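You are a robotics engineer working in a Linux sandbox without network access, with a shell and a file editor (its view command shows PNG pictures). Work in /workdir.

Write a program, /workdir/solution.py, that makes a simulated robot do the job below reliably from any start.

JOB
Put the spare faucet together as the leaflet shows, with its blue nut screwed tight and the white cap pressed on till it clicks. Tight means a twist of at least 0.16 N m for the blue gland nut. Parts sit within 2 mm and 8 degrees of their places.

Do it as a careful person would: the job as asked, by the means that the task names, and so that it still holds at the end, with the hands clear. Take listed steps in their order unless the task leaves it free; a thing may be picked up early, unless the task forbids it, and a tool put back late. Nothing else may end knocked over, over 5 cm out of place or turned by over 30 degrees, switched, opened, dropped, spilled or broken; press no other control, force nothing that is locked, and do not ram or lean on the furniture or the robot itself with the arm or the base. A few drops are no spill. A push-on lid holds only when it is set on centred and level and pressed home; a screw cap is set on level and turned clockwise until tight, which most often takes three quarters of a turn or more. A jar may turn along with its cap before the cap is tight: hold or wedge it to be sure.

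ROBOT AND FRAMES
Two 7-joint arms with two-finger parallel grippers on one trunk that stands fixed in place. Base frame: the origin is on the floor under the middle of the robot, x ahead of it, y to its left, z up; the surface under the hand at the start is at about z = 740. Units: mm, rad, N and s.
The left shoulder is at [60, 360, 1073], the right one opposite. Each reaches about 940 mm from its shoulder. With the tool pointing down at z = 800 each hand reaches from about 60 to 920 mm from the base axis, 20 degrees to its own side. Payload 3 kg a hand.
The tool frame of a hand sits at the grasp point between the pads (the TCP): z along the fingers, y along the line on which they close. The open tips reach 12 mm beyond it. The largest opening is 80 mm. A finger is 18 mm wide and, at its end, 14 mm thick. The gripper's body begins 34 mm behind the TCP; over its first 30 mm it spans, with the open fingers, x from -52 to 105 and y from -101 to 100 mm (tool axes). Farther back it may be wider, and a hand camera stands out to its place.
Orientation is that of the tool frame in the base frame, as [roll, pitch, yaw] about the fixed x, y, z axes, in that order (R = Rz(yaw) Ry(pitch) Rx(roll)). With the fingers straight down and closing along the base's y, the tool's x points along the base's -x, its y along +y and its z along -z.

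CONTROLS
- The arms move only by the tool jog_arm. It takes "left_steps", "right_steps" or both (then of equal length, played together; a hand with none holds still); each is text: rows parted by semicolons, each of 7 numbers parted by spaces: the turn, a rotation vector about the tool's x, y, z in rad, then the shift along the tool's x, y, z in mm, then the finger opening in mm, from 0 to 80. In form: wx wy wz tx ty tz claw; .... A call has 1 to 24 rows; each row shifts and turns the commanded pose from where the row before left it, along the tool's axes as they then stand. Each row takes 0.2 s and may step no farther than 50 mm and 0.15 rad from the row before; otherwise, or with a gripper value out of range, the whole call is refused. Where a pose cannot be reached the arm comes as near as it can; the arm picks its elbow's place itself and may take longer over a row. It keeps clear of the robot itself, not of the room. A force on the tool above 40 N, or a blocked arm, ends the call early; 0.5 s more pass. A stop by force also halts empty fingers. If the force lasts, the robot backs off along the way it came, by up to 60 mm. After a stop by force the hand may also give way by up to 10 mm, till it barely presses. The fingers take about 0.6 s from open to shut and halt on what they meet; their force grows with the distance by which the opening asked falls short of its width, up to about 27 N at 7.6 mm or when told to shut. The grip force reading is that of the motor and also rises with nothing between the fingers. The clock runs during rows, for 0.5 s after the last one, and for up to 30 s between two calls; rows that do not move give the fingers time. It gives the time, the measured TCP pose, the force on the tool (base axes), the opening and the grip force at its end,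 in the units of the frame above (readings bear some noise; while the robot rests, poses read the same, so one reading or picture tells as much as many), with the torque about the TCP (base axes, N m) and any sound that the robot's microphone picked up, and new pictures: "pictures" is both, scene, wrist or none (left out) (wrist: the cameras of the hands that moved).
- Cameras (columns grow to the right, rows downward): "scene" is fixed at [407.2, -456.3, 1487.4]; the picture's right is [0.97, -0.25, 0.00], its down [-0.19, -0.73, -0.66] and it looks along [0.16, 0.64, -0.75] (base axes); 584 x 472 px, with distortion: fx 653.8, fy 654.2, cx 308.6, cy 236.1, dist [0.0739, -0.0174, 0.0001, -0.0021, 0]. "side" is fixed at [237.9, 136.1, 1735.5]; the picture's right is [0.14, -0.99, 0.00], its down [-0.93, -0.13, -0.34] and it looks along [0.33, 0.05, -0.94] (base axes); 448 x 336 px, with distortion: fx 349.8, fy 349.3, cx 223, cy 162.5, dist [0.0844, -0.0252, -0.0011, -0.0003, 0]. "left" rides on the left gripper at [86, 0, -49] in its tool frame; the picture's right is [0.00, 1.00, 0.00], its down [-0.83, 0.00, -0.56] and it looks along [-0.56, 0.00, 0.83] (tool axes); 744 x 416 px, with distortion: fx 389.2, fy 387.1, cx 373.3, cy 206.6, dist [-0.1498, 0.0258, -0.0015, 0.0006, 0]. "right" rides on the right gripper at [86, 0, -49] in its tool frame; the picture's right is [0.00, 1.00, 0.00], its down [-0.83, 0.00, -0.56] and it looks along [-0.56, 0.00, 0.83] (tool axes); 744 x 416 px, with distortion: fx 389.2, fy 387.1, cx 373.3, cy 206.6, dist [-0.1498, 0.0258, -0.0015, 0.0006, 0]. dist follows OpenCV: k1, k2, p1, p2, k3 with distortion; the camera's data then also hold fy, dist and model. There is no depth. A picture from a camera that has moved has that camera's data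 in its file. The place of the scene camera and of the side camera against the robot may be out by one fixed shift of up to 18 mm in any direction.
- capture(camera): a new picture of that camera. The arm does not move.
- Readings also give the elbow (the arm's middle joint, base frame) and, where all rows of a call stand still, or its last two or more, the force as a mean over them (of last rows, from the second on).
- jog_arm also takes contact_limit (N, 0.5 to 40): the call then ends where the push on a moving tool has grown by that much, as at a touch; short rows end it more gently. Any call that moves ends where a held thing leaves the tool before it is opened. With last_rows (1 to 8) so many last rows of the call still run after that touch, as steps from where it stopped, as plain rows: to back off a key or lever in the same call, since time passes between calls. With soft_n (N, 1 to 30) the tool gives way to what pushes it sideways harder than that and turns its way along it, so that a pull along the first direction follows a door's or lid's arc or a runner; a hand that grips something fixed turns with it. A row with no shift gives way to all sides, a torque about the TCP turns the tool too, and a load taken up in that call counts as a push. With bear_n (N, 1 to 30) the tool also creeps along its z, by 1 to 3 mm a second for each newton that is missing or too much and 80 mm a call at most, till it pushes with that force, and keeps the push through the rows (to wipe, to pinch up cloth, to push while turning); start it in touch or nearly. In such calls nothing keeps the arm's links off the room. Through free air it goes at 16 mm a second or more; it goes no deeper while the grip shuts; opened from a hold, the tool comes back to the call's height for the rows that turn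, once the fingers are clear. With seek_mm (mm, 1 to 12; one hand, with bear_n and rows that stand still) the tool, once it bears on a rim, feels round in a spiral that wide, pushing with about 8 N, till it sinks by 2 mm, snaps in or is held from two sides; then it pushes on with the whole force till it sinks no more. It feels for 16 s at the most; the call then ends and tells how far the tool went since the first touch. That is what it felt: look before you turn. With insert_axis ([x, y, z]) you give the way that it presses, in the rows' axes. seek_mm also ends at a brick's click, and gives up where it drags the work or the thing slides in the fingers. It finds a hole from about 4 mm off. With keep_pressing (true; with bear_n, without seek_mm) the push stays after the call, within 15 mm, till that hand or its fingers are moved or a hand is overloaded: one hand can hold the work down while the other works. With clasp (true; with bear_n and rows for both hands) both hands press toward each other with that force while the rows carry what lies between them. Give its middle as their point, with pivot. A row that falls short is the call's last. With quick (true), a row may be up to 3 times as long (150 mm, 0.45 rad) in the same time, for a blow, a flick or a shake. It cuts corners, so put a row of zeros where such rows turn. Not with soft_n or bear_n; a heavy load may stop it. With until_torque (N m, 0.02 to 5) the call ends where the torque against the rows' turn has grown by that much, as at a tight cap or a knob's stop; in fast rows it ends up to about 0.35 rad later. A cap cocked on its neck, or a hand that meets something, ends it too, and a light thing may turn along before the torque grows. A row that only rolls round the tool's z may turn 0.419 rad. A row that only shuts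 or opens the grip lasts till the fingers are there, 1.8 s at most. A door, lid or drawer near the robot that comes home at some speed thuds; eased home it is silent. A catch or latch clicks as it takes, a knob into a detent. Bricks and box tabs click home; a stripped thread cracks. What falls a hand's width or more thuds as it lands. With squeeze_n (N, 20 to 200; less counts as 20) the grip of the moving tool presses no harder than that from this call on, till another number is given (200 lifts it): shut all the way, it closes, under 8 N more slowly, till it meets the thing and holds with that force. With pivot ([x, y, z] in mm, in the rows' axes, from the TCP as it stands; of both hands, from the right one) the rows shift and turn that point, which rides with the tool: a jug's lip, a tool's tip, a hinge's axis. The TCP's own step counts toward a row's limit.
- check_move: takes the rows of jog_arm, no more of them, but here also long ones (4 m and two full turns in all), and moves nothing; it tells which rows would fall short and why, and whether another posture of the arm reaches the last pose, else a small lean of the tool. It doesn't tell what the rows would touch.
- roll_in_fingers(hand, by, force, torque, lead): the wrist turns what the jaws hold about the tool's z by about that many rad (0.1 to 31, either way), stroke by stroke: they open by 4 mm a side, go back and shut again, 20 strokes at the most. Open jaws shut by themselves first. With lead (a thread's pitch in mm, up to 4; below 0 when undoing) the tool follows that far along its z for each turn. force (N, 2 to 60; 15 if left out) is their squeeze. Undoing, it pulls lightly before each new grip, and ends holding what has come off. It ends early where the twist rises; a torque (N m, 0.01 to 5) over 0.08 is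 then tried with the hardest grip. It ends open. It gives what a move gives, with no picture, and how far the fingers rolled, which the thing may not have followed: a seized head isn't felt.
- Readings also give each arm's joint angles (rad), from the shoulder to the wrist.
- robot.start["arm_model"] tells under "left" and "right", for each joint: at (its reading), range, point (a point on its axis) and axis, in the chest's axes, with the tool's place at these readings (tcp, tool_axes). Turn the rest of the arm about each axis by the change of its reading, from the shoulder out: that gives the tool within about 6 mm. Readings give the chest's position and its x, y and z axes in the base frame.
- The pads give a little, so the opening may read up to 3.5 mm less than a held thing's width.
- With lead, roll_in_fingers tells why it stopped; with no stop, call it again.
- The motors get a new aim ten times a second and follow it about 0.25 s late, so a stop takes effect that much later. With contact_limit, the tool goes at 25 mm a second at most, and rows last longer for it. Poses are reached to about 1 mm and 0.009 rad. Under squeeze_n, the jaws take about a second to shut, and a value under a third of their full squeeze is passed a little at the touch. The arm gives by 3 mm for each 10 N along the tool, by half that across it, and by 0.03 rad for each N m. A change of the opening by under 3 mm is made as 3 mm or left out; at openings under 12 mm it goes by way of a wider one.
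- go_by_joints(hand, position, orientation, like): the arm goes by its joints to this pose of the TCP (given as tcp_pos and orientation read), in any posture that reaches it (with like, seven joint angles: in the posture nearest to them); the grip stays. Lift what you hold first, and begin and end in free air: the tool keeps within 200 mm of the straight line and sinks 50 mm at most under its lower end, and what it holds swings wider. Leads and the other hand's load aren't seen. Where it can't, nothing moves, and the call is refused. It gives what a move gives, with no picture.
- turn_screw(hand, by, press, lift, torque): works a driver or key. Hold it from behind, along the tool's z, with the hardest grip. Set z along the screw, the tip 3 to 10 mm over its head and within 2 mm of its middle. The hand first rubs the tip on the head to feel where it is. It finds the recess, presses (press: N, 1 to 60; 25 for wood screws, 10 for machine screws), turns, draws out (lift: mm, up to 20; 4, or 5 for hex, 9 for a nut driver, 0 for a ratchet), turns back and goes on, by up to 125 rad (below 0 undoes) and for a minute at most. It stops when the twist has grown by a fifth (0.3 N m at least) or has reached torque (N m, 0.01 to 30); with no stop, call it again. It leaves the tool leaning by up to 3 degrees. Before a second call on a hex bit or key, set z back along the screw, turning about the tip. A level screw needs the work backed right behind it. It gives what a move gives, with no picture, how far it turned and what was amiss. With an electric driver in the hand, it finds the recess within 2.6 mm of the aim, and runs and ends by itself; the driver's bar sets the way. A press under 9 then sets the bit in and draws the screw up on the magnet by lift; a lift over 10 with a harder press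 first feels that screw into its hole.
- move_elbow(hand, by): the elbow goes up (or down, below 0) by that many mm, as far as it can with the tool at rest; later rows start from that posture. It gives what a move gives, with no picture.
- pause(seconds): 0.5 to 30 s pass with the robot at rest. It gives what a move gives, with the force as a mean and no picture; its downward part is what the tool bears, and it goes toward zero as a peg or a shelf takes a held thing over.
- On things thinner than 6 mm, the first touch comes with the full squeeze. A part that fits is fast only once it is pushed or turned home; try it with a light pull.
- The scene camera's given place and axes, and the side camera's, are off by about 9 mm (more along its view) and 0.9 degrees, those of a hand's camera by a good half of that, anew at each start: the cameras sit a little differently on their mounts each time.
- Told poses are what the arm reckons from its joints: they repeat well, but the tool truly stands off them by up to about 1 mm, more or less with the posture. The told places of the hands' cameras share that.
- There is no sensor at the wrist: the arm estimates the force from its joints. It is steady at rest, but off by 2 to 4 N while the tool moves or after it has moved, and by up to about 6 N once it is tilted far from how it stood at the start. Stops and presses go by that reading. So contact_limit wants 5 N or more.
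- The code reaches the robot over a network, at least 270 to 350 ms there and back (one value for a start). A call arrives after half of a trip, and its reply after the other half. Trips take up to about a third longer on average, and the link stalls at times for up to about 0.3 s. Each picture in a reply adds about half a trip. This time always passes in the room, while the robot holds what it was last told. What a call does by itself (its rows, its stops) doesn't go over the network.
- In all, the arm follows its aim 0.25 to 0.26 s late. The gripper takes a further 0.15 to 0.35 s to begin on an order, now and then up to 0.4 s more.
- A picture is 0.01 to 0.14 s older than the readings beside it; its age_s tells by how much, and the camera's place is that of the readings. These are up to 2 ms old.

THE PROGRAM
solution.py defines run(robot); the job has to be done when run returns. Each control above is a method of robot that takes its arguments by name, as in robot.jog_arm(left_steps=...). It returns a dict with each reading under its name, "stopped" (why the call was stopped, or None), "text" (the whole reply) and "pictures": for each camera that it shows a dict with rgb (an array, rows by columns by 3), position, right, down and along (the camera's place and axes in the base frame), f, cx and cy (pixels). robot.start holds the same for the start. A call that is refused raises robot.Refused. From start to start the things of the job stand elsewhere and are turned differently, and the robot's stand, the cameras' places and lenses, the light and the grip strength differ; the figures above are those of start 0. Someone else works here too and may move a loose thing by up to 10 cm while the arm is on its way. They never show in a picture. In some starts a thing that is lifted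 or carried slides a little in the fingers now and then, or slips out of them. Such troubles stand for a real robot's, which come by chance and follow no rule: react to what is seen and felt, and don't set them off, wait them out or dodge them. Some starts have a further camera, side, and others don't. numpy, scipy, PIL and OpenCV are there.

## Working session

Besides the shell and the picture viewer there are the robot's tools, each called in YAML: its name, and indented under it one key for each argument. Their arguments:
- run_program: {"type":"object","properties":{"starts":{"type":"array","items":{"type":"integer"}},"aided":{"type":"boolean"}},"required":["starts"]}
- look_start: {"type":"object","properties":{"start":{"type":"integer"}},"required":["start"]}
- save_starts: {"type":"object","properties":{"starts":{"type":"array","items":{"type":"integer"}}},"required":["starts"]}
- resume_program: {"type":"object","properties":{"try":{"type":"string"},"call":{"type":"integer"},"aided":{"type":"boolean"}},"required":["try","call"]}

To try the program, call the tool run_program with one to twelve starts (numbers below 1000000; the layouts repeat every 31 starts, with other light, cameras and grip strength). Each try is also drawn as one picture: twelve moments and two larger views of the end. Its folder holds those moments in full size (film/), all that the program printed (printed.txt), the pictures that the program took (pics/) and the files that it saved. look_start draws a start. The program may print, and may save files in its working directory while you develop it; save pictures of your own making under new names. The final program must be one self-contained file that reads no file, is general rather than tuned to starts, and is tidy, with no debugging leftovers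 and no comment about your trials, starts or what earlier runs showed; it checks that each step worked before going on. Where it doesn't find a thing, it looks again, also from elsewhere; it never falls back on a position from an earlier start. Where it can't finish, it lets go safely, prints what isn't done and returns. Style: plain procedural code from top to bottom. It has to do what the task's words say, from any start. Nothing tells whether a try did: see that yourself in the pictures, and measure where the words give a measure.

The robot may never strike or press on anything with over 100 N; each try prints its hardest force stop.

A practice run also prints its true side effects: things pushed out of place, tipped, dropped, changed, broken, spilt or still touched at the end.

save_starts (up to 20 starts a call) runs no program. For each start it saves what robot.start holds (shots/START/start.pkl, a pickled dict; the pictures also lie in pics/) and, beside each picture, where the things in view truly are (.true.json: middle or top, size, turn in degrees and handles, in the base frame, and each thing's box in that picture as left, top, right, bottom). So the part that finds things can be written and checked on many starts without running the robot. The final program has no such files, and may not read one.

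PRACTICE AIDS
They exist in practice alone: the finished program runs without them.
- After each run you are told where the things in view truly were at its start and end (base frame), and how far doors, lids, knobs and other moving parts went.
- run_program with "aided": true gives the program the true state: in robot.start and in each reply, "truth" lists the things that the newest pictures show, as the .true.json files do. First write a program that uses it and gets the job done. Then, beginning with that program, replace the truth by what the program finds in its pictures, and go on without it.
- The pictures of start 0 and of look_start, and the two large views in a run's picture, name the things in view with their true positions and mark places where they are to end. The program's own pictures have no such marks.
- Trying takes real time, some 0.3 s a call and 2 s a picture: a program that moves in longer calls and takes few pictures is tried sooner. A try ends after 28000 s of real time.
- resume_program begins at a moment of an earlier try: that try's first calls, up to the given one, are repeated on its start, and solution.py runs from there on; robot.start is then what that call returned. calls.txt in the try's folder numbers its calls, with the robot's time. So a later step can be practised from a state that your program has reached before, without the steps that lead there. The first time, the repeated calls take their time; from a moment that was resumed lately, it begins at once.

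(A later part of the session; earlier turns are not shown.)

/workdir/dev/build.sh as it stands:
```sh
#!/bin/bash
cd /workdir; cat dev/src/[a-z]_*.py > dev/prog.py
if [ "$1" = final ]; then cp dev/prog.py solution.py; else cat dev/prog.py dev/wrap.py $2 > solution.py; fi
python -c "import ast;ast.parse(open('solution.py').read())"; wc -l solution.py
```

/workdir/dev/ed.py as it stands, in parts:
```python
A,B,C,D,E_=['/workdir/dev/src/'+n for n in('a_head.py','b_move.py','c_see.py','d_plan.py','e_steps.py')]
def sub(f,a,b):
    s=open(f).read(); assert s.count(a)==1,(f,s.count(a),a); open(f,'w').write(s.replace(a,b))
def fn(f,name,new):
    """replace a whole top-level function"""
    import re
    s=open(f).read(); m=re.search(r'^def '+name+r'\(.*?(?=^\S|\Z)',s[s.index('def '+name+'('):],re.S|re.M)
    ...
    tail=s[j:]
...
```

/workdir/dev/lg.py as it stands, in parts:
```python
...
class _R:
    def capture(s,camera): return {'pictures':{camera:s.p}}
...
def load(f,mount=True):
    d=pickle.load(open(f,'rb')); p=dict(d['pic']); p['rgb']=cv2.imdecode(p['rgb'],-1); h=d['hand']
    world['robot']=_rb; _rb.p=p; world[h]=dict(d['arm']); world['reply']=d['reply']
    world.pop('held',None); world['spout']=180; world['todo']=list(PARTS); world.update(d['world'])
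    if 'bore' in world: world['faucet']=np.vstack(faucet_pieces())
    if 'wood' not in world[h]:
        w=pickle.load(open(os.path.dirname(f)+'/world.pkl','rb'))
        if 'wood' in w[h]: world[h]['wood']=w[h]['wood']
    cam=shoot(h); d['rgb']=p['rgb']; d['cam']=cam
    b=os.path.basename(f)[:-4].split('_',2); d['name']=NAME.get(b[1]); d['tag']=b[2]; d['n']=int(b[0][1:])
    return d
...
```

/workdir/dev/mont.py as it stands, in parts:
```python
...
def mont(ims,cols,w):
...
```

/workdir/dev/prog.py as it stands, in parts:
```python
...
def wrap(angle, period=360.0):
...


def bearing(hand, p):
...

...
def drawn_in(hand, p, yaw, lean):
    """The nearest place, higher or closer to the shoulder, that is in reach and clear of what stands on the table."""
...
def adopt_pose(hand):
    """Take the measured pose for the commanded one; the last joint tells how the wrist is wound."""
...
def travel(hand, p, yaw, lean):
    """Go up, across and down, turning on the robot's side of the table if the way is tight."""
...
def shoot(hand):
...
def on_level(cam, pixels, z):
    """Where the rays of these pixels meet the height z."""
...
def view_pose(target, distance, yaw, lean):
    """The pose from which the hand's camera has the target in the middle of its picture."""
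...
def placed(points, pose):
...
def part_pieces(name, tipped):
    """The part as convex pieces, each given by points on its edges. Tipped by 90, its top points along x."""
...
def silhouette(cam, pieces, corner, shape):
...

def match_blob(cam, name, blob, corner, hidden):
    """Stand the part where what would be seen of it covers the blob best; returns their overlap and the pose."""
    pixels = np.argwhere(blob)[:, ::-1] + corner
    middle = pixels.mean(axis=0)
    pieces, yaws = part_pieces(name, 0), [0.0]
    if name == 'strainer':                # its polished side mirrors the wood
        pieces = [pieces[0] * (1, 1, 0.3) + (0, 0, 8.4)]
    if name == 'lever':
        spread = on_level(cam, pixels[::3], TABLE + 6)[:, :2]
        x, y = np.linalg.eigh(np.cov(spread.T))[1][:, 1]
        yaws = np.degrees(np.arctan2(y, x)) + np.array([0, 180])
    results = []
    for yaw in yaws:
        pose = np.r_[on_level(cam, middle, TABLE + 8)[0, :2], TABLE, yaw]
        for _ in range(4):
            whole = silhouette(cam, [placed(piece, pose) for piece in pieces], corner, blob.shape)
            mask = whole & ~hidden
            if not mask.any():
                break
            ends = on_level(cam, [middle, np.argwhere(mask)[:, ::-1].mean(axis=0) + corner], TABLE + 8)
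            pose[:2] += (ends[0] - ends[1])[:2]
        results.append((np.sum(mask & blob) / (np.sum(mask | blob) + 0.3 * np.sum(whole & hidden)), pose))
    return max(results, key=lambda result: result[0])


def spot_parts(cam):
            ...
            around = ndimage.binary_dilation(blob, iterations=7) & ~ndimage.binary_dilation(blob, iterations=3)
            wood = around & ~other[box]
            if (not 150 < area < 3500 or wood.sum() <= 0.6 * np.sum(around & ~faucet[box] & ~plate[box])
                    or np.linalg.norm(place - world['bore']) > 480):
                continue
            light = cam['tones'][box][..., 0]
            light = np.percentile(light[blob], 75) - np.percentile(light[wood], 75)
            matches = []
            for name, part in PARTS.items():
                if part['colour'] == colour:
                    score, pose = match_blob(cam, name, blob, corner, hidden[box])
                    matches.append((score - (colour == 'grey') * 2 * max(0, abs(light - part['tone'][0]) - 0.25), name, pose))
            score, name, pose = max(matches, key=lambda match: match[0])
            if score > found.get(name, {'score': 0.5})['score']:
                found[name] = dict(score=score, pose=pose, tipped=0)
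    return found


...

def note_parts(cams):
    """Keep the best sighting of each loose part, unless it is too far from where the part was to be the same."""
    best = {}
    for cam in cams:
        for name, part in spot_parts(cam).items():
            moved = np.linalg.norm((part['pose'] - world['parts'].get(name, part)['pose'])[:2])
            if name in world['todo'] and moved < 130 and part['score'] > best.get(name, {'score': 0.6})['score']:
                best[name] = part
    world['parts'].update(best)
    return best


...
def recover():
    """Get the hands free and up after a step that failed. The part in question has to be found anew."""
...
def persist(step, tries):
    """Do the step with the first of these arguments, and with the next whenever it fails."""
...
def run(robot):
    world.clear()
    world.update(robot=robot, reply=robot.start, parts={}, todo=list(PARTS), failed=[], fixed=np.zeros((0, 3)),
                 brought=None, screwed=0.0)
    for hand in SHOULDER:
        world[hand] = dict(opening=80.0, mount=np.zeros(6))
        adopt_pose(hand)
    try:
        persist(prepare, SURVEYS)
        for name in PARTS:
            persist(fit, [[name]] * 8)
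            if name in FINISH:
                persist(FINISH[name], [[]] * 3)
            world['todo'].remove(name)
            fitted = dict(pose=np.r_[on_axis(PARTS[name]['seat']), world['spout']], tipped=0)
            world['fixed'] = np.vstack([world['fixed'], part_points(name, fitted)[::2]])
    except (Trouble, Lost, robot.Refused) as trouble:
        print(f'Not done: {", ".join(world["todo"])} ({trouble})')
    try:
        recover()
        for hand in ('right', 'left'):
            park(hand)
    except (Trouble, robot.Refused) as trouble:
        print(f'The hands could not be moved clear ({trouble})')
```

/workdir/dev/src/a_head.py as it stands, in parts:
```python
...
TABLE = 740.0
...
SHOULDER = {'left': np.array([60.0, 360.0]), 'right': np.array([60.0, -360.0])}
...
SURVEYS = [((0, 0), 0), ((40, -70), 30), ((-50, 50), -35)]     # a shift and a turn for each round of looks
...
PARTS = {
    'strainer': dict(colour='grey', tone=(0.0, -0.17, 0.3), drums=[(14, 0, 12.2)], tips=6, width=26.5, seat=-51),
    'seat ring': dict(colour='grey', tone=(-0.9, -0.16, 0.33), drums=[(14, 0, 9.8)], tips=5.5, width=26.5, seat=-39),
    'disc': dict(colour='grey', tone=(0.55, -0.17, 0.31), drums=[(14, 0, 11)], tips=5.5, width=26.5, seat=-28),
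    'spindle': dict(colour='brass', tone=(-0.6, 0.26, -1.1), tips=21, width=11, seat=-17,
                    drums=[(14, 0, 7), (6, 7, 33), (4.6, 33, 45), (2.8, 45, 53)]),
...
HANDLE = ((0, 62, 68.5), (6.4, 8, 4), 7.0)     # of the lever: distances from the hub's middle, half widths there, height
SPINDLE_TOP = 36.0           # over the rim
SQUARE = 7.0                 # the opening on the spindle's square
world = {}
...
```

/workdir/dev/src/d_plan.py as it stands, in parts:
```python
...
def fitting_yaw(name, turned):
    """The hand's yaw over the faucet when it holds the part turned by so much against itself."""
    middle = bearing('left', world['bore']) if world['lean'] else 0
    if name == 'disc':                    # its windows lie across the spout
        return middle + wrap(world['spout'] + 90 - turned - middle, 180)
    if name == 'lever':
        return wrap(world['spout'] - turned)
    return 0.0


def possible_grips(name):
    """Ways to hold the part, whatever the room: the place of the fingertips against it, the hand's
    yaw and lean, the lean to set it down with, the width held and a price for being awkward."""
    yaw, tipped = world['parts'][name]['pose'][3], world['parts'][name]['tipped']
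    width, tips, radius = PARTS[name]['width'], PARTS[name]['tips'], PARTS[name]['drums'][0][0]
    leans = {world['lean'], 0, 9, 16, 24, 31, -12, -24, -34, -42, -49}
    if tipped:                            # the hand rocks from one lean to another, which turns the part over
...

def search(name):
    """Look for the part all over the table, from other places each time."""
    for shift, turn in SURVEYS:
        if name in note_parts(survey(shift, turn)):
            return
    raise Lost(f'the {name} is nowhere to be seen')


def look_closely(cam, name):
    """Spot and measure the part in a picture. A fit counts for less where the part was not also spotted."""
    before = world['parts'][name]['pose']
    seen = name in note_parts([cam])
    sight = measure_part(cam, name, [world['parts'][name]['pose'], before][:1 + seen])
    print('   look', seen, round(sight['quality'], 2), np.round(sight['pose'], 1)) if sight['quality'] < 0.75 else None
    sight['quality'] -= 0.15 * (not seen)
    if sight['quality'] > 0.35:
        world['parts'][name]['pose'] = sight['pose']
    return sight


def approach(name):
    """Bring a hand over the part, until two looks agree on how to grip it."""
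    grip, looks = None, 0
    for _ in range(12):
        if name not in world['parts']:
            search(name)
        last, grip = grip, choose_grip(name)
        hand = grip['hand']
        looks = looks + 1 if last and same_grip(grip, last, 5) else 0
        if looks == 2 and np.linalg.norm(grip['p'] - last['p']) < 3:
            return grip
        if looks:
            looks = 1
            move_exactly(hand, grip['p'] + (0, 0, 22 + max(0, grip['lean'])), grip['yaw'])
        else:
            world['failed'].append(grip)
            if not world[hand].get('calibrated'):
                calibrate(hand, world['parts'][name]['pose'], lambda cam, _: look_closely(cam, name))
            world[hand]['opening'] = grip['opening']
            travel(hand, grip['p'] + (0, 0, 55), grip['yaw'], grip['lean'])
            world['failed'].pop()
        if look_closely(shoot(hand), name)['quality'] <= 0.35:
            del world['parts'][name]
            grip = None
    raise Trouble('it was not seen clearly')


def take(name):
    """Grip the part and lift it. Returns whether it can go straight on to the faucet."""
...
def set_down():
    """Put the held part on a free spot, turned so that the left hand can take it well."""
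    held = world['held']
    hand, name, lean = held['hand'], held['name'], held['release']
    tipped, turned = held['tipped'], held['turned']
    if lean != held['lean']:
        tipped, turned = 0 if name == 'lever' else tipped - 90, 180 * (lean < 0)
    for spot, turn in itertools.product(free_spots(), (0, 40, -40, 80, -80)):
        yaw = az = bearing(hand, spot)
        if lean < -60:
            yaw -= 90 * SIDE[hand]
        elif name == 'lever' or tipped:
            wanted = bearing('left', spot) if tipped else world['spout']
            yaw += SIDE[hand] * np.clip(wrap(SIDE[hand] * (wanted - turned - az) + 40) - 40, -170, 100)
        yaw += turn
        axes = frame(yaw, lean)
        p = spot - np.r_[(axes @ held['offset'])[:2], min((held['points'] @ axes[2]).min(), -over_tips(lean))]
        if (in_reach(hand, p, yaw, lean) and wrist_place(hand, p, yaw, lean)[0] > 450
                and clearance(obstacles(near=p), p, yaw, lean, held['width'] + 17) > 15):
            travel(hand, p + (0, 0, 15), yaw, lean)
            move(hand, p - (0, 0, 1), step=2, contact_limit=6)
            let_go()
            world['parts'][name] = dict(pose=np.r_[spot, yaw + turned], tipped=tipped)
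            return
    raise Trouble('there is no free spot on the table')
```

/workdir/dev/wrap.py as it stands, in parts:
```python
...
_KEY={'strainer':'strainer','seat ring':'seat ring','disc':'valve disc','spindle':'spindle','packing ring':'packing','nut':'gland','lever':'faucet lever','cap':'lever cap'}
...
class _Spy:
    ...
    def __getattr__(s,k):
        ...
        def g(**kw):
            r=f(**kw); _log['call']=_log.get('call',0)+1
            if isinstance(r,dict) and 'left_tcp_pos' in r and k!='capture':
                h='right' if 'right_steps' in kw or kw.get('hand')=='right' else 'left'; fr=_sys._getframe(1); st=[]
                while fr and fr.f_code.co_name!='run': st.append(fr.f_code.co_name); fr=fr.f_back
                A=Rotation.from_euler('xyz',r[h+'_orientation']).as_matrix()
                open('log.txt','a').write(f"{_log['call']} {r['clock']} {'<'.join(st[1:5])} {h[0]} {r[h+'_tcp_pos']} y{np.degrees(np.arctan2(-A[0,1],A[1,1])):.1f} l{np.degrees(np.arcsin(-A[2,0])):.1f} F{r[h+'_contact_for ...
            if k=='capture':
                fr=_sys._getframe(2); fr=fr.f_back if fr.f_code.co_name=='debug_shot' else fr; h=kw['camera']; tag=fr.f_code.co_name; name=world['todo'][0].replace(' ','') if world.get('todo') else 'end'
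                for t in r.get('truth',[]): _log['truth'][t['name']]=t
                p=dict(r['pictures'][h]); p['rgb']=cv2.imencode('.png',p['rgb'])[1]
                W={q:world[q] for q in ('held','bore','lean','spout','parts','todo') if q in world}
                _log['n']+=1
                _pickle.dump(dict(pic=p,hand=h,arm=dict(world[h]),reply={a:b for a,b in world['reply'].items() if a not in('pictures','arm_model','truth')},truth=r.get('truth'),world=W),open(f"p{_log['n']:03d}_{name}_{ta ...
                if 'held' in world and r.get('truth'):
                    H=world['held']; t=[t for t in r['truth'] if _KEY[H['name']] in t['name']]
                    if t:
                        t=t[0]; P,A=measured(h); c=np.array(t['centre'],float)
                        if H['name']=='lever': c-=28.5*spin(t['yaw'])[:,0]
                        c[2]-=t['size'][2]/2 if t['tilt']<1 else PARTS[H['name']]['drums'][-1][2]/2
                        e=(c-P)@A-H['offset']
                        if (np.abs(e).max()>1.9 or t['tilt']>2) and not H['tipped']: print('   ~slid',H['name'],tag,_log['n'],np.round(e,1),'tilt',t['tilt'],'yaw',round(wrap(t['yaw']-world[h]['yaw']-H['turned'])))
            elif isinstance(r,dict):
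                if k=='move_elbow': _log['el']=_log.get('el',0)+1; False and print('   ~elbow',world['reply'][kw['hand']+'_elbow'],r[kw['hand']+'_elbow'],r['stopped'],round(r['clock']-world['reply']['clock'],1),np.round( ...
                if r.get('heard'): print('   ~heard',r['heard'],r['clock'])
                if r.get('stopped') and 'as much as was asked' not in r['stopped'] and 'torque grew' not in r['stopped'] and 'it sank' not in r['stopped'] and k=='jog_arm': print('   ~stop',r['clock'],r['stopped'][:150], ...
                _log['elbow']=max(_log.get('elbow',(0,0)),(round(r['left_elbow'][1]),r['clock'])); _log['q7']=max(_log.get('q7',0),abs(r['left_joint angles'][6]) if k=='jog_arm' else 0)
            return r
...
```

View /workdir/dev/m.png

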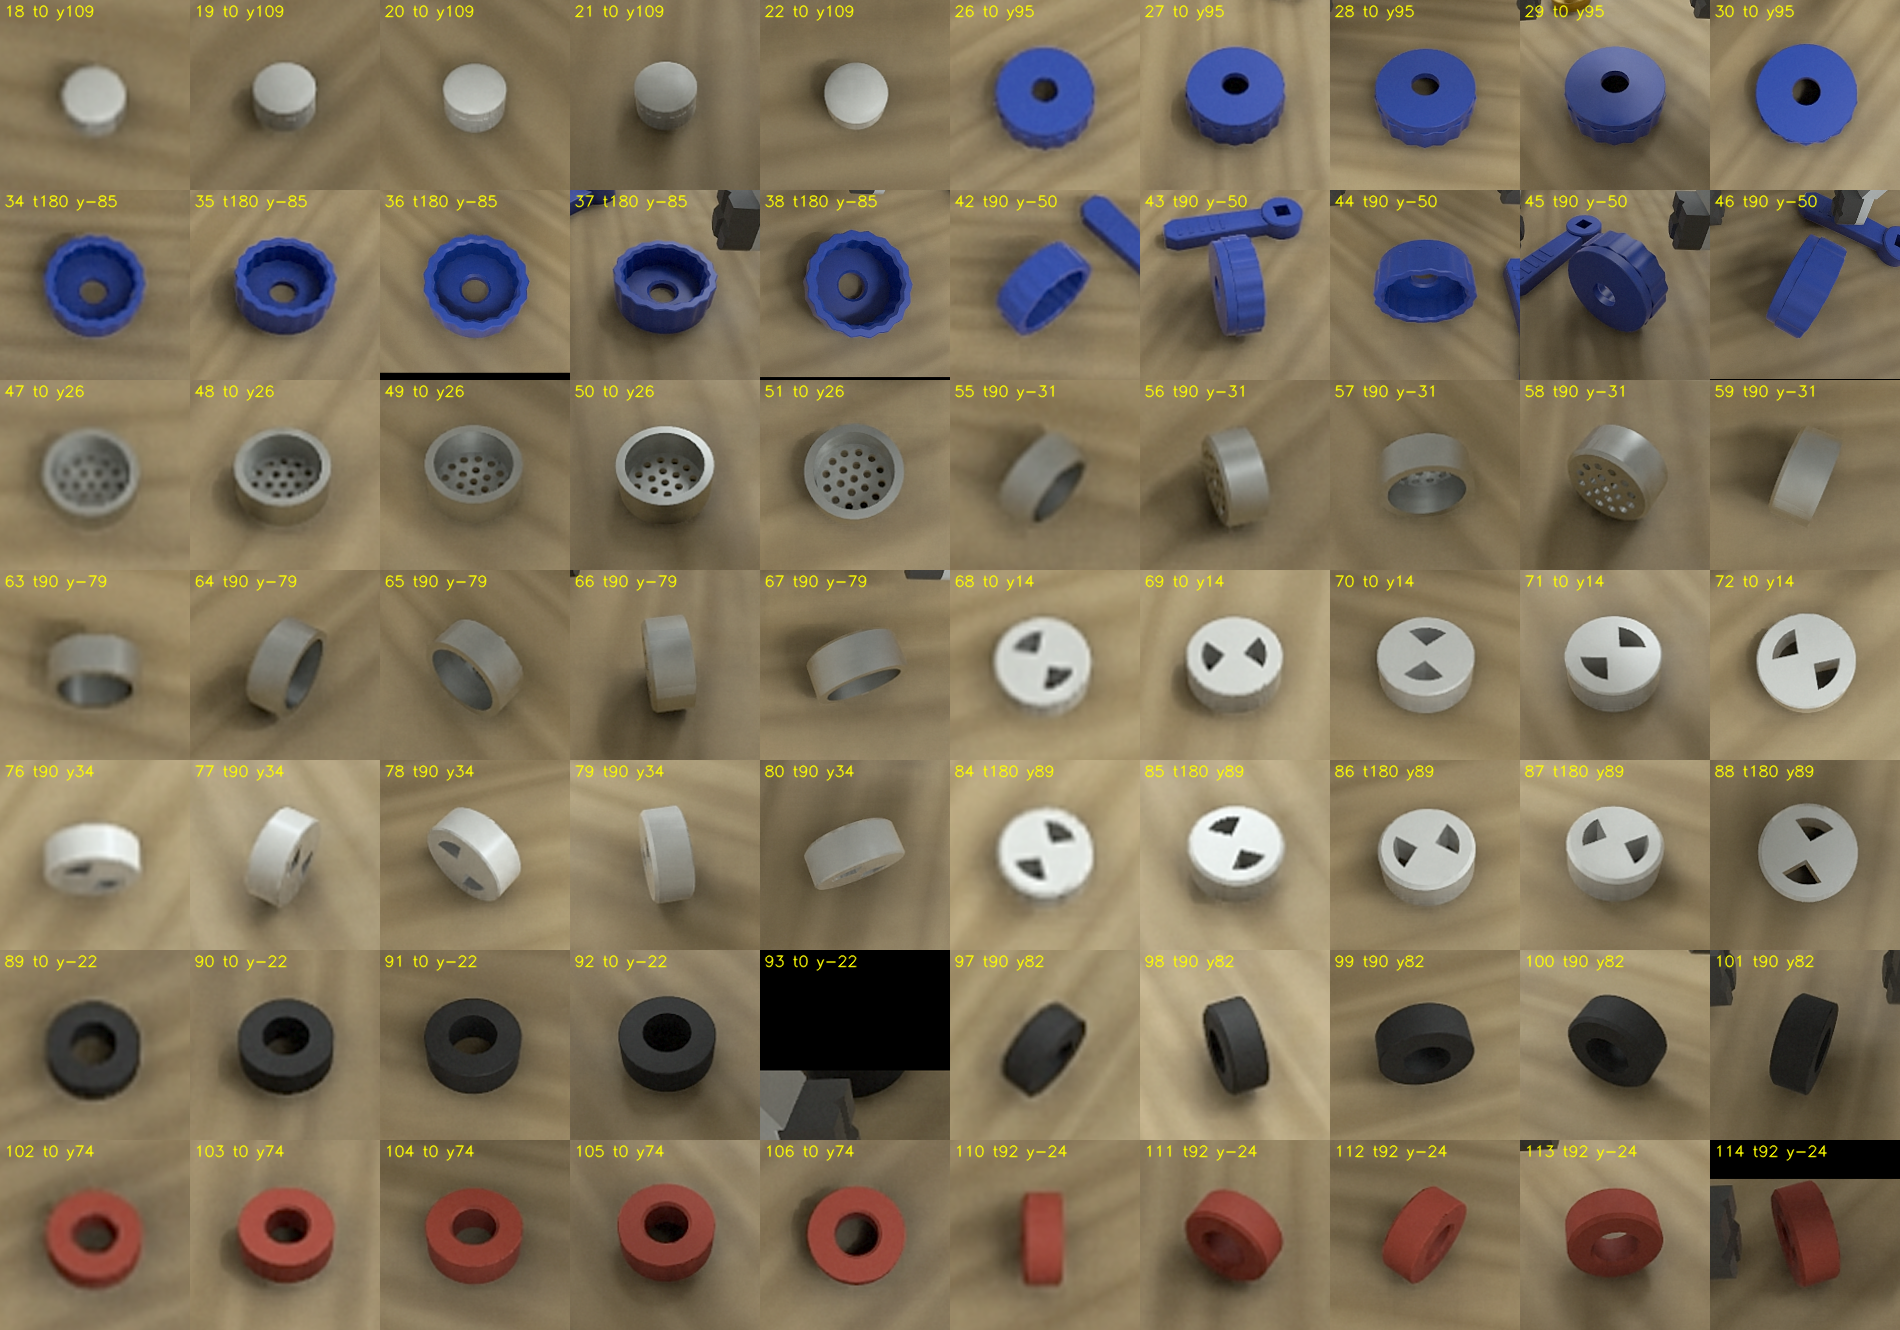

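```bash
cd /workdir && cat > /tmp/e.py <<'EOF'
import sys; sys.path.insert(0,'dev')
from ed import *
fn(C,'match_blob','''def match_blob(cam, name, tipped, blob, corner, hidden):
    """Put the part where what would be seen of it covers the blob best; the score is their overlap."""
    pixels = np.argwhere(blob)[:, ::-1] + corner
    middle = pixels.mean(axis=0)
    pieces, yaws = part_pieces(name, tipped), [0.0]
    if tipped == 90:
        yaws = range(0, 360 if name == 'spindle' else 180, 4)
    elif name == 'strainer':              # its polished side mirrors the wood
        pieces = [pieces[0] * (1, 1, 0.3) + (0, 0, 8.4)]
    elif name == 'lever':
        spread = on_level(cam, pixels[::3], TABLE + 6)[:, :2]
        x, y = np.linalg.eigh(np.cov(spread.T))[1][:, 1]
        yaws = np.degrees(np.arctan2(y, x)) + np.array([0, 180])
    pose, matches = np.r_[on_level(cam, middle, TABLE + 8)[0, :2], TABLE, 0], []
    for yaw in yaws:
        pose = np.r_[pose[:3], yaw]
        for _ in range(2 if tipped == 90 and matches else 4):
            whole = silhouette(cam, [placed(piece, pose) for piece in pieces], corner, blob.shape)
            mask = whole & ~hidden
            if not mask.any():
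                break
            ends = on_level(cam, [middle, np.argwhere(mask)[:, ::-1].mean(axis=0) + corner], TABLE + 8)
            pose[:2] += (ends[0] - ends[1])[:2]
        score = np.sum(mask & blob) / (np.sum(mask | blob) + 0.3 * np.sum(whole & hidden))
        matches.append(dict(name=name, score=score, pose=pose, tipped=tipped))
    return max(matches, key=lambda match: match['score'])


def ways_to_lie(name):
    if name == world['fallen'] and name != 'lever':
        return [0, 90]
    return [world['parts'][name]['tipped'] if name in world['parts'] else 0]
''')
sub(C,'''            for name, part in PARTS.items():
                if part['colour'] == colour:
                    score, pose = match_blob(cam, name, blob, corner, hidden[box])
                    matches.append((score - (colour == 'grey') * 2 * max(0, abs(light - part['tone'][0]) - 0.25), name, pose))
            score, name, pose = max(matches, key=lambda match: match[0])
            if score > found.get(name, {'score': 0.5})['score']:
                found[name] = dict(score=score, pose=pose, tipped=0)
''','''            for name, part in PARTS.items():
                for tipped in ways_to_lie(name) if part['colour'] == colour else []:
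                    matches.append(match_blob(cam, name, tipped, blob, corner, hidden[box]))
                    matches[-1]['score'] -= (colour == 'grey') * 2 * max(0, abs(light - part['tone'][0]) - 0.25)
            best = max(matches, key=lambda match: match['score'])
            if best['score'] > found.get(best['name'], {'score': 0.5})['score']:
                found[best['name']] = best
''')
sub(C,'''            moved = np.linalg.norm((part['pose'] - world['parts'].get(name, part)['pose'])[:2])
            if name in world['todo'] and moved < 130 and part['score'] > best.get(name, {'score': 0.6})['score']:
                best[name] = part
''','''            before = world['parts'].get(name, part)['pose']
            if part['tipped'] == 90 and name != 'spindle':        # its outline is the same from both ends
                part['pose'][3] = before[3] + wrap(part['pose'][3] - before[3], 180)
            moved = np.linalg.norm((part['pose'] - before)[:2])
            if name in world['todo'] and moved < 130 and part['score'] > best.get(name, {'score': 0.6})['score']:
                best[name] = part
''')
sub(C,'''def note_parts(cams):''','''def upside_down(cam, name, pose):
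    return False


def note_parts(cams):''')
sub(D,'''    seen = name in note_parts([cam])
    sight =''','''    seen = name in note_parts([cam])
    if world['parts'][name]['tipped'] == 90:
        return dict(quality=float(seen))
    sight =''')
sub(D,'''def approach(name):''','''def inspect(name):
    """Find out how a part lies that may have fallen: on its side from straight above, upside down from a slant."""
    hand, place = 'left', world['parts'][name]['pose'][:3]
    far, az = np.linalg.norm(place[:2] - SHOULDER[hand]), bearing(hand, place)
    p, yaw, lean = view_pose(place, 180, az - (180 if far > 700 else 90), -32)
    world[hand]['opening'] = 80
    travel(hand, drawn_in(hand, p, yaw, lean), yaw, lean)
    note_parts([shoot(hand)])
    world['fallen'] = None
    if world['parts'][name]['tipped'] == 90 or name not in FACES:
        return
    for turn in (0, -60, 60, -120, -180):
        p = world['parts'][name]['pose'][:3] + (0, 0, 50)
        travel(hand, drawn_in(hand, p, az + turn, 0), az + turn, 0)
        cam = shoot(hand)
        sight = look_closely(cam, name)
        if sight['quality'] > 0.5:
            world['parts'][name]['tipped'] = 180 * upside_down(cam, name, sight['pose'])
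            return


def approach(name):''')
sub(D,'''            search(name)
        last, grip''','''            search(name)
        if name == world['fallen']:
            inspect(name)
        last, grip''')
sub(D,'''    """Look for the part all over the table, from other places each time."""
''','''    """Look for the part all over the table, from other places each time."""
    world['fallen'] = name
''')
sub(D,"if not world[hand].get('calibrated'):","if not world[hand].get('calibrated') and world['parts'][name]['tipped'] != 90:")
sub(D,'''        if name == 'lever':
            rocks = [(0, 32, -80)]
        elif tipped == 90:
            rocks = [(0, -48, 32), (180, 32, -48)]
        else:
            rocks = [(turn, *ends) for turn in range(0, 360, 20) for ends in [(-48, 32), (32, -48)]]
        for turn, lean, release in rocks:
            yield (0, 0, tips), yaw + turn, lean, release, width, 0
        for turn, lean in itertools.product({0, 180} | {rock[0] for rock in rocks}, leans):
            yield (0, 0, tips), yaw + turn, lean, lean, width, 80 + abs(lean)
''','''        turns = (0, 180) if tipped == 90 or name == 'lever' else range(0, 360, 20)
        for turn in turns:
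            if turn == 0 or name not in ('spindle', *FACES) or len(turns) > 2:
                yield (0, 0, tips), yaw + turn, *((32, -80) if name == 'lever' else (-48, 32)), width, 0
            for lean in leans:
                yield (0, 0, tips), yaw + turn, lean, lean, width, 100 + abs(lean + 20)
''')
sub(D,'''        tipped, turned = 0 if name == 'lever' else tipped - 90, 180 * (lean < 0)
''','''        tipped, turned = (0, 180) if name == 'lever' else (tipped - 90, 0)
        world['fallen'] = name
''')
sub(D,"wanted = bearing('left', spot) if tipped else world['spout']","wanted = bearing('left', spot) - 90 if tipped else world['spout']")
sub(A,"SPINDLE_TOP =","FACES = {'strainer': 0, 'nut': 0, 'lever': 0, 'cap': 0}\nSPINDLE_TOP =")
sub(E_,"brought=None, screwed=0.0)","brought=None, fallen=None, screwed=0.0)")
EOF
python /tmp/e.py
sed -i "s/for q in ('held','bore','lean','spout','parts','todo')/for q in ('held','bore','lean','spout','parts','todo','fallen')/" dev/wrap.py
sed -i "s/world.pop('held',None); world\['spout'\]=180;/world.pop('held',None); world['fallen']=None; world['spout']=180;/" dev/lg.py
cat > /tmp/x.py <<'EOF'

def _truth(name):
    r=world['robot'].capture(camera='left')
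    t=[t for t in r['truth'] if _KEY[name] in t['name']]
    return t[0] if t else None
def gallery(name):
    c=world['parts'][name]['pose'][:3]; az=bearing('left',c); world['left']['opening']=PARTS[name]['width']+17
    for dist,turn,lean in [(400,0,-10),(130,-100,0),(130,30,0)]:
        p,yaw,lean=view_pose(c,dist,az+turn,lean)
        try: travel('left',drawn_in('left',p,yaw,lean),yaw,lean)
        except Trouble as e: print(e); continue
        t=_truth(name)
    print('   TRUE',name,world['parts'][name]['tipped'],np.round(world['parts'][name]['pose']),t and (t['centre'],t['yaw'],t['tilt']))
    return t
def _run(robot):
    world.clear()
    world.update(robot=robot, reply=robot.start, parts={}, todo=list(PARTS), failed=[], fixed=np.zeros((0, 3)), brought=None, fallen=None, screwed=0.0)
    for hand in SHOULDER:
        world[hand] = dict(opening=80.0, mount=np.zeros(6)); adopt_pose(hand)
    persist(prepare, SURVEYS)
    _pg=possible_grips
    for name in ['lever','cap','strainer','nut','spindle']:
        world['todo']=[name]+[n for n in PARTS if n!=name]; world['fallen']=None
        world['parts'][name]['tipped']=180*(name!='spindle')
        for k in range(3):
            try:
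                globals()['possible_grips']=_pg
                if name=='spindle' and k==0: globals()['possible_grips']=lambda n:[((0,0,21),t,-48,32,11,0) for t in range(0,360,20)]
                take(name)
                if name=='spindle' and k==0: world['held']['tipped']=180
                set_down()
                if world['fallen']: inspect(name)
            except Trouble as e: print('TROUBLE',e); recover(); search(name); inspect(name)
            t=gallery(name)
            if t and (t['tilt']>170 or (name=='spindle' and k and t['tilt']<5)): break
            if t and t['tilt']<5 and name!='spindle': world['parts'][name]['tipped']=180
EOF
dev/build.sh dev /tmp/x.py
```

```text
1328 solution.py
```

run_program:
  starts: [219]
  aided: true

```text
start 219: the program ran to its end; ended at 1703 s after 1004 calls; force stops 0; side effects: none; picture: runs/037_start219/film.png
truly, at the start (base frame, mm): steel strainer cup middle [643.0, 419.0, 746.0], turned 145.0 degrees; black seat ring middle [573.0, 287.0, 745.0], turned -80.0 degrees; white valve disc middle [705.0, 444.0, 745.0], turned -44.0 degrees; brass spindle middle [640.0, 163.0, 766.0], turned 53.0 degrees; red packing ring middle [641.0, 80.0, 745.0], turned -175.0 degrees; blue faucet lever middle [702.0, 21.0, 746.0], turned -12.0 degrees; blue gland nut middle [531.0, -85.0, 748.0], turned -169.0 degrees; white lever cap middle [716.0, 361.0, 746.0], turned 145.0 degrees
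truly, at the end (base frame, mm): steel strainer cup middle [498.0, 53.0, 746.0], turned -139.0 degrees; black seat ring middle [573.0, 287.0, 745.0], turned -80.0 degrees; white valve disc middle [705.0, 444.0, 745.0], turned -44.0 degrees; brass spindle middle [631.0, -80.0, 749.0], turned -38.0 degrees; red packing ring middle [641.0, 80.0, 745.0], turned -175.0 degrees; blue faucet lever middle [702.0, 21.0, 746.0], turned -12.0 degrees; blue gland nut middle [443.0, -1.0, 749.0], turned 156.0 degrees; white lever cap middle [540.0, 3.0, 746.0], turned 171.0 degrees; fan wheel middle [620.0, -410.0, 761.0], turned -90.0 degrees; blower side plate middle [787.0, -409.0, 765.0], turned -70.0 degrees; faucet leaflet middle [940.0, 142.0, 873.0], turned -86.0 degrees
0 [674.  27. 740. 348.] ([702.0, 21.0, 746.0], -12.0, 0)
TROUBLE no hand can get at it
   TRUE lever 0 [674.  27. 740. 348.] ([702.0, 21.0, 746.0], -12.0, 0)
  plan cap l -100 -48 relay 32 w17  715 360 0 180
   ~heard thud 338.2
   ~stop 338.2 stopped in row 3 (left hand): the held thing left the tool; the commanded pose is now the measured one [498.8, 53.4, 861.7] 0.0
TROUBLE stopped in row 3 (left hand): the held thing left the tool; the commanded pose is now the measured one
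   TRUE cap 0 [542.   1. 740.   0.] ([540.0, 3.0, 746.0], 171.0, 180)
  plan strainer l -120 -48 relay 32 w26.5  642 419 0 180
  out [ 9. 16.  0.]
   ~heard thud 475.0
   ~stop 475.0 stopped in row 3 (left hand): the held thing left the tool; the commanded pose is now the measured one [423.2, -26.2, 925.2] 0.0
TROUBLE stopped in row 3 (left hand): the held thing left the tool; the commanded pose is now the measured one
   TRUE strainer 0 [356. -80. 740.   0.] ([357.0, -81.0, 746.0], 113.0, 0)
  plan strainer l -60 -48 relay 32 w26.5  356 -80 0 180
  plan strainer l -60 -48 relay 32 w26.5  356 -81 0 180
   TRUE strainer 90 [ 410.  -40.  740. -139.] ([415.0, -31.0, 754.0], -48.0, 90)
  plan strainer l -139 -48 relay 32 w26.5 r9 410 -40 -139 90
  plan strainer l 28 -48 relay 32 w26.5 r11 414 -29 28 90
  plan strainer l 48 -48 relay 32 w26.5 r11 415 -31 48 90
  plan strainer l 36 -48 relay 32 w26.5 r12 415 -30 36 90
  plan strainer l 44 -48 relay 32 w26.5 r12 415 -31 44 90
   TRUE strainer 0 [498.  53. 740.   0.] ([498.0, 53.0, 746.0], -139.0, 0)
  plan nut l -20 -48 relay 32 w43.7  532 -85 0 180
  plan nut l -20 -48 relay 32 w43.7  531 -85 0 180
TROUBLE the fingers did not shut on it
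   TRUE nut 0 [531. -85. 740.   0.] ([531.0, -85.0, 748.0], -169.0, 0)
  plan nut l -80 -48 relay 32 w43.7  531 -85 0 180
   TRUE nut 0 [443.  -2. 740.   0.] ([443.0, -1.0, 749.0], 156.0, 180)
  plan spindle l 100 -48 relay 32 w11  639 163 0 
  plan spindle l 100 -48 relay 32 w11 r13 640 161 0 
   TRUE spindle 90 [665. 324. 740. 116.] ([665.0, 324.0, 749.0], -155.0, 104)
  plan spindle l -64 -24 relay -24 w11  665 324 116 90
   TRUE spindle 90 [630. -80. 740. 232.] ([631.0, -80.0, 749.0], -38.0, 104)
  plan spindle l -128 -48 relay 32 w11  630 -80 232 90
TROUBLE the arm fell short of its aim
   TRUE spindle 90 [631. -81. 740. 232.] ([631.0, -80.0, 749.0], -38.0, 104)
END 21 elbow (401, 1496.7) q7 2.621 cpu 48 pics 176 todo ['spindle', 'strainer', 'seat ring', 'disc', 'packing ring', 'nut', 'lever', 'cap']
```

```bash
cd /workdir && grep -B14 "left the tool" runs/037_start219/log.txt | cut -c1-150; grep -B6 "left the tool" runs/036_start217/log.txt | cut -c1-150; grep -A1 -B1 "set_fingers<take" runs/037_start219/log.txt | grep set_fing| cut -c1-150; tail -42 runs/037_start219/log.txt | grep -v "gallery\|survey" | head -0; grep -n "fell\|approach" runs/037_start219/log.txt | tail -6 | cut -c1-170
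```

```text
188 313.4 move<settle<travel<approach l [714.1, 360.4, 811.0] y-100.1 l-47.9 F[-1.4, -1.1, -1.3] Tz-0.15 o33.8 e[ 323  263 1241]   
189 314.5 move<settle<travel<approach l [715.3, 360.4, 811.1] y-100.0 l-47.9 F[-1.4, -1.7, -1.5] Tz-0.18 o33.8 e[ 323  263 1240]   
191 316.6 move<move_exactly<approach<take l [716.5, 360.7, 778.5] y-100.1 l-47.9 F[-1.2, -2.9, 0.8] Tz-0.03 o33.8 e[ 334  260 1219]   
192 317.8 move<settle<move_exactly<approach l [716.3, 360.7, 778.3] y-100.2 l-47.9 F[-1.1, -2.8, 0.4] Tz-0.04 o33.8 e[ 334  260 1219]   
193 318.9 move<settle<move_exactly<approach l [714.8, 359.9, 780.0] y-100.2 l-47.9 F[-1.3, -2.0, -1.4] Tz-0.13 o33.8 e[ 333  259 1221]   
194 320.0 move<settle<move_exactly<approach l [715.4, 361.2, 778.3] y-100.2 l-47.9 F[-2.0, -2.6, -0.8] Tz-0.24 o33.8 e[ 334  260 1219]   
196 321.9 move<take<_run l [715.3, 361.1, 778.2] y-100.2 l-47.9 F[-2.0, -2.6, -0.8] Tz-0.23 o33.8 e[ 334  260 1219]   
197 323.9 move<lower<take<_run l [716.2, 360.3, 756.1] y-100.0 l-47.9 F[-0.7, -1.7, 0.4] Tz-0.05 o33.8 e[ 341  258 1204] {'contact_limit': 9}  
198 325.1 move<settle<lower<take l [715.1, 360.5, 756.1] y-100.2 l-47.9 F[0.0, -1.9, 0.0] Tz0.0 o33.8 e[ 341  258 1205]   
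199 326.2 move<settle<lower<take l [715.1, 360.7, 757.2] y-100.2 l-47.9 F[-0.6, -1.8, -0.4] Tz-0.07 o33.8 e[ 341  258 1205]   
200 327.5 move<settle<lower<take l [715.7, 359.2, 757.0] y-100.2 l-47.9 F[-0.9, -1.6, -0.8] Tz-0.19 o33.8 e[ 341  257 1205]   
201 329.1 set_fingers<take<_run l [715.8, 359.3, 757.1] y-100.1 l-47.9 F[-0.9, -1.6, -0.8] Tz-0.2 o16.8 e[ 341  257 1205]   
203 331.8 move<glide<rise<take l [714.7, 359.6, 925.0] y-100.1 l-47.9 F[-1.0, -1.7, -2.2] Tz-0.2 o16.8 e[ 282  279 1299]   
204 336.7 move<glide<travel<set_down l [498.7, 53.1, 923.8] y-126.8 l31.6 F[0.2, 2.4, 0.8] Tz-0.16 o16.8 e[ 205  305 1360]   
205 338.2 move<glide<travel<set_down l [498.8, 53.4, 861.7] y-126.7 l31.7 F[-0.3, 0.9, -0.1] Tz0.01 o0.0 e[ 240  296 1338]  thud stopped in row 3 (lef
--
274 454.6 move<settle<lower<take l [644.0, 419.6, 756.6] y-120.1 l-48.2 F[-1.1, -2.0, 0.2] Tz-0.1 o43.2 e[ 320  317 1266]   
275 455.8 move<settle<lower<take l [643.5, 418.6, 756.5] y-120.1 l-48.2 F[-1.1, -1.4, 0.1] Tz-0.15 o43.2 e[ 320  317 1266]   
276 457.6 set_fingers<take<_run l [643.6, 418.6, 756.5] y-120.1 l-48.2 F[-1.1, -1.5, 0.2] Tz-0.14 o26.7 e[ 320  317 1266]   
278 459.3 move<take<_run l [643.4, 418.6, 759.1] y-120.1 l-48.2 F[-0.8, -1.3, -0.7] Tz-0.19 o26.7 e[ 319  317 1268]   
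279 460.4 move<take<_run l [652.2, 434.6, 759.0] y-120.2 l-48.2 F[-1.9, -2.5, -2.1] Tz-0.1 o26.7 e[ 323  324 1264]   
280 461.7 move<glide<rise<take l [652.9, 434.9, 800.6] y-120.1 l-48.2 F[-1.6, -2.3, -1.9] Tz-0.08 o26.5 e[ 302  329 1291]   
281 463.0 move<glide<rise<take l [652.7, 434.8, 841.9] y-120.1 l-48.2 F[-1.2, -2.3, -1.7] Tz0.01 o26.5 e[ 278  334 1315]   
282 464.4 move<glide<rise<take l [652.5, 434.5, 882.9] y-120.0 l-48.1 F[-1.5, -1.7, -1.2] Tz-0.16 o26.5 e[ 254  339 1335]   
283 465.6 move<glide<rise<take l [652.4, 434.5, 924.9] y-120.1 l-48.1 F[-1.2, -0.7, -1.6] Tz-0.12 o26.5 e[ 229  344 1352]   
284 467.3 move<glide<travel<set_down l [613.4, 357.3, 925.3] y-123.1 l-34.7 F[-0.3, -0.9, -0.7] Tz-0.09 o26.5 e[ 197  343 1369]   
285 468.9 move<glide<travel<set_down l [575.1, 280.0, 924.6] y-126.5 l-21.3 F[0.5, 0.1, -0.1] Tz-0.06 o26.5 e[ 174  337 1378]   
286 470.4 move<glide<travel<set_down l [537.0, 202.8, 924.8] y-129.3 l-8.0 F[0.6, -0.1, -1.5] Tz-0.13 o26.7 e[ 161  327 1382]   
287 471.9 move<glide<travel<set_down l [498.0, 125.2, 924.8] y-132.8 l5.2 F[0.5, 1.5, -0.5] Tz-0.2 o26.7 e[ 160  315 1381]   
288 473.5 move<glide<travel<set_down l [460.1, 48.0, 924.8] y-135.7 l18.8 F[1.4, 1.7, 0.8] Tz-0.2 o26.7 e[ 172  301 1374]   
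289 475.0 move<glide<travel<set_down l [423.2, -26.2, 925.2] y-138.9 l31.4 F[0.4, 1.9, 0.7] Tz-0.2 o0.0 e[ 193  286 1362]  thud stopped in row 3 (left
116 186.2 move<lower<take<_run l [723.4, 469.2, 757.2] y0.0 l32.1 F[0.4, -1.7, -1.1] Tz0.38 o33.5 e[ 338  446 1222] {'contact_limit': 9}  
117 187.9 set_fingers<take<_run l [723.3, 469.2, 757.1] y0.0 l32.1 F[0.5, -1.5, -1.2] Tz0.37 o17.0 e[ 338  446 1222]   
119 189.6 glide<rise<take<_run l [723.3, 469.2, 757.1] y0.0 l32.1 F[0.5, -1.5, -1.0] Tz0.37 o17.0 e[ 338  446 1222] {'hand': 'left', 'by': 100}  
120 191.6 move<glide<rise<take l [722.7, 469.7, 926.2] y0.0 l32.1 F[1.2, 0.7, -2.4] Tz0.03 o17.0 e[ 261  402 1327]   
121 194.5 move<glide<travel<set_down l [701.7, 439.4, 925.4] y-32.4 l12.1 F[1.9, 1.0, -2.0] Tz-0.05 o17.0 e[ 255  407 1331]   
122 197.1 move<glide<travel<set_down l [680.7, 408.3, 925.8] y-65.0 l-8.0 F[0.5, 1.6, 1.4] Tz0.05 o17.0 e[ 263  386 1328]   
123 199.0 move<glide<travel<set_down l [666.8, 387.7, 925.2] y-87.0 l-21.4 F[1.1, 0.5, -1.3] Tz0.04 o0.0 e[ 254  366 1336]  thud stopped in row 6 (lef
--
767 1299.4 move<take<_run l [547.9, -74.5, 797.2] y-80.1 l-48.4 F[0.7, 3.5, 1.3] Tz0.18 o27.5 e[ 270  112 1042]   
768 1301.4 move<lower<take<_run l [545.9, -73.8, 775.8] y-80.2 l-48.3 F[-0.4, 2.0, 0.5] Tz0.09 o27.5 e[ 268  112 1027] {'contact_limit': 9}  
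769 1302.5 move<settle<lower<take l [546.0, -73.7, 775.8] y-80.2 l-48.3 F[-0.3, 2.0, 0.4] Tz0.1 o27.5 e[ 268  112 1027]   
770 1303.5 move<settle<lower<take l [546.5, -73.8, 775.4] y-80.2 l-48.1 F[-0.8, 4.0, 0.3] Tz-0.03 o27.5 e[ 268  113 1025]   
771 1304.6 move<settle<lower<take l [546.2, -73.5, 775.8] y-80.2 l-48.2 F[-1.0, 4.0, 0.5] Tz-0.05 o27.5 e[ 268  113 1025]   
772 1306.3 set_fingers<take<_run l [546.1, -73.5, 775.6] y-80.2 l-48.2 F[-1.4, 4.1, 0.3] Tz-0.06 o11.2 e[ 268  113 1025]   
774 1308.6 move<glide<rise<take l [547.4, -73.8, 914.5] y-80.3 l-48.1 F[-0.6, 2.2, -0.9] Tz-0.07 o0.0 e[ 265  114 1136]   stopped in row 5 (left hand)
201 329.1 set_fingers<take<_run l [715.8, 359.3, 757.1] y-100.1 l-47.9 F[-0.9, -1.6, -0.8] Tz-0.2 o16.8 e[ 341  257 1205]   
276 457.6 set_fingers<take<_run l [643.6, 418.6, 756.5] y-120.1 l-48.2 F[-1.1, -1.5, 0.2] Tz-0.14 o26.7 e[ 320  317 1266]   
389 637.7 set_fingers<take<_run l [356.6, -80.3, 756.1] y-60.3 l-47.8 F[-1.8, -1.3, 0.7] Tz-0.31 o26.5 e[ 240  113 1188]   
687 1134.7 set_fingers<take<_run l [414.8, -30.3, 759.9] y44.0 l-48.2 F[0.6, 2.2, 2.6] Tz-0.16 o26.9 e[ 249  179 1268]   
757 1249.7 set_fingers<take<_run l [527.5, -75.8, 772.8] y-19.3 l-45.7 F[-0.5, 0.6, 1.7] Tz-0.28 o0.0 e[ 320  165 1043]   
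758 1251.5 set_fingers<take<_run l [527.5, -75.8, 772.8] y-19.3 l-45.7 F[-0.6, 0.6, 1.7] Tz-0.28 o60.5 e[ 320  165 1043]   
818 1356.3 set_fingers<take<_run l [530.3, -84.6, 756.5] y-80.0 l-48.0 F[-1.5, -0.6, 0.3] Tz-0.4 o44.4 e[ 261  109 1018]   
894 1476.9 set_fingers<take<_run l [639.8, 160.7, 775.7] y99.4 l-48.1 F[-0.7, 4.1, -0.1] Tz-0.16 o11.1 e[ 315  288 1264]   
937 1563.3 set_fingers<take<_run l [664.9, 324.5, 756.7] y-64.4 l-23.8 F[-2.1, 0.2, 0.7] Tz-0.23 o11.1 e[ 336  311 1240]   
768:931 1555.2 move<settle<move_exactly<approach l [664.4, 325.5, 778.8] y-64.5 l-23.8 F[-0.6, 0.0, -0.4] Tz-0.28 o27.9 e[ 328  313 1254]   
769:932 1556.3 move<settle<move_exactly<approach l [664.8, 323.7, 779.1] y-64.4 l-23.8 F[-0.7, 0.3, -0.4] Tz-0.38 o27.9 e[ 328  312 1253]   
770:933 1557.6 move<settle<move_exactly<approach l [665.2, 324.8, 778.9] y-64.5 l-23.8 F[-0.3, 0.3, -0.8] Tz-0.3 o27.9 e[ 328  313 1253]   
796:964 1622.6 move<glide<travel<approach l [635.2, -80.1, 924.3] y-67.2 l-23.9 F[-1.3, -1.4, -0.3] Tz-0.33 o28.1 e[ 306  148 1101]   
797:965 1624.4 move<glide<travel<approach l [634.4, -80.0, 924.6] y-73.4 l-27.0 F[-1.5, -0.7, -0.8] Tz-0.46 o28.1 e[ 299  141 1117]   
798:966 1625.7 move<glide<travel<approach l [634.4, -82.1, 916.4] y-73.5 l-26.9 F[-1.0, -0.2, -1.7] Tz-0.26 o28.1 e[ 299  140 1106]   
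```

```bash
cd /workdir && python dev/lg.py 037_start219 4 take
```

```text
(no output)
```

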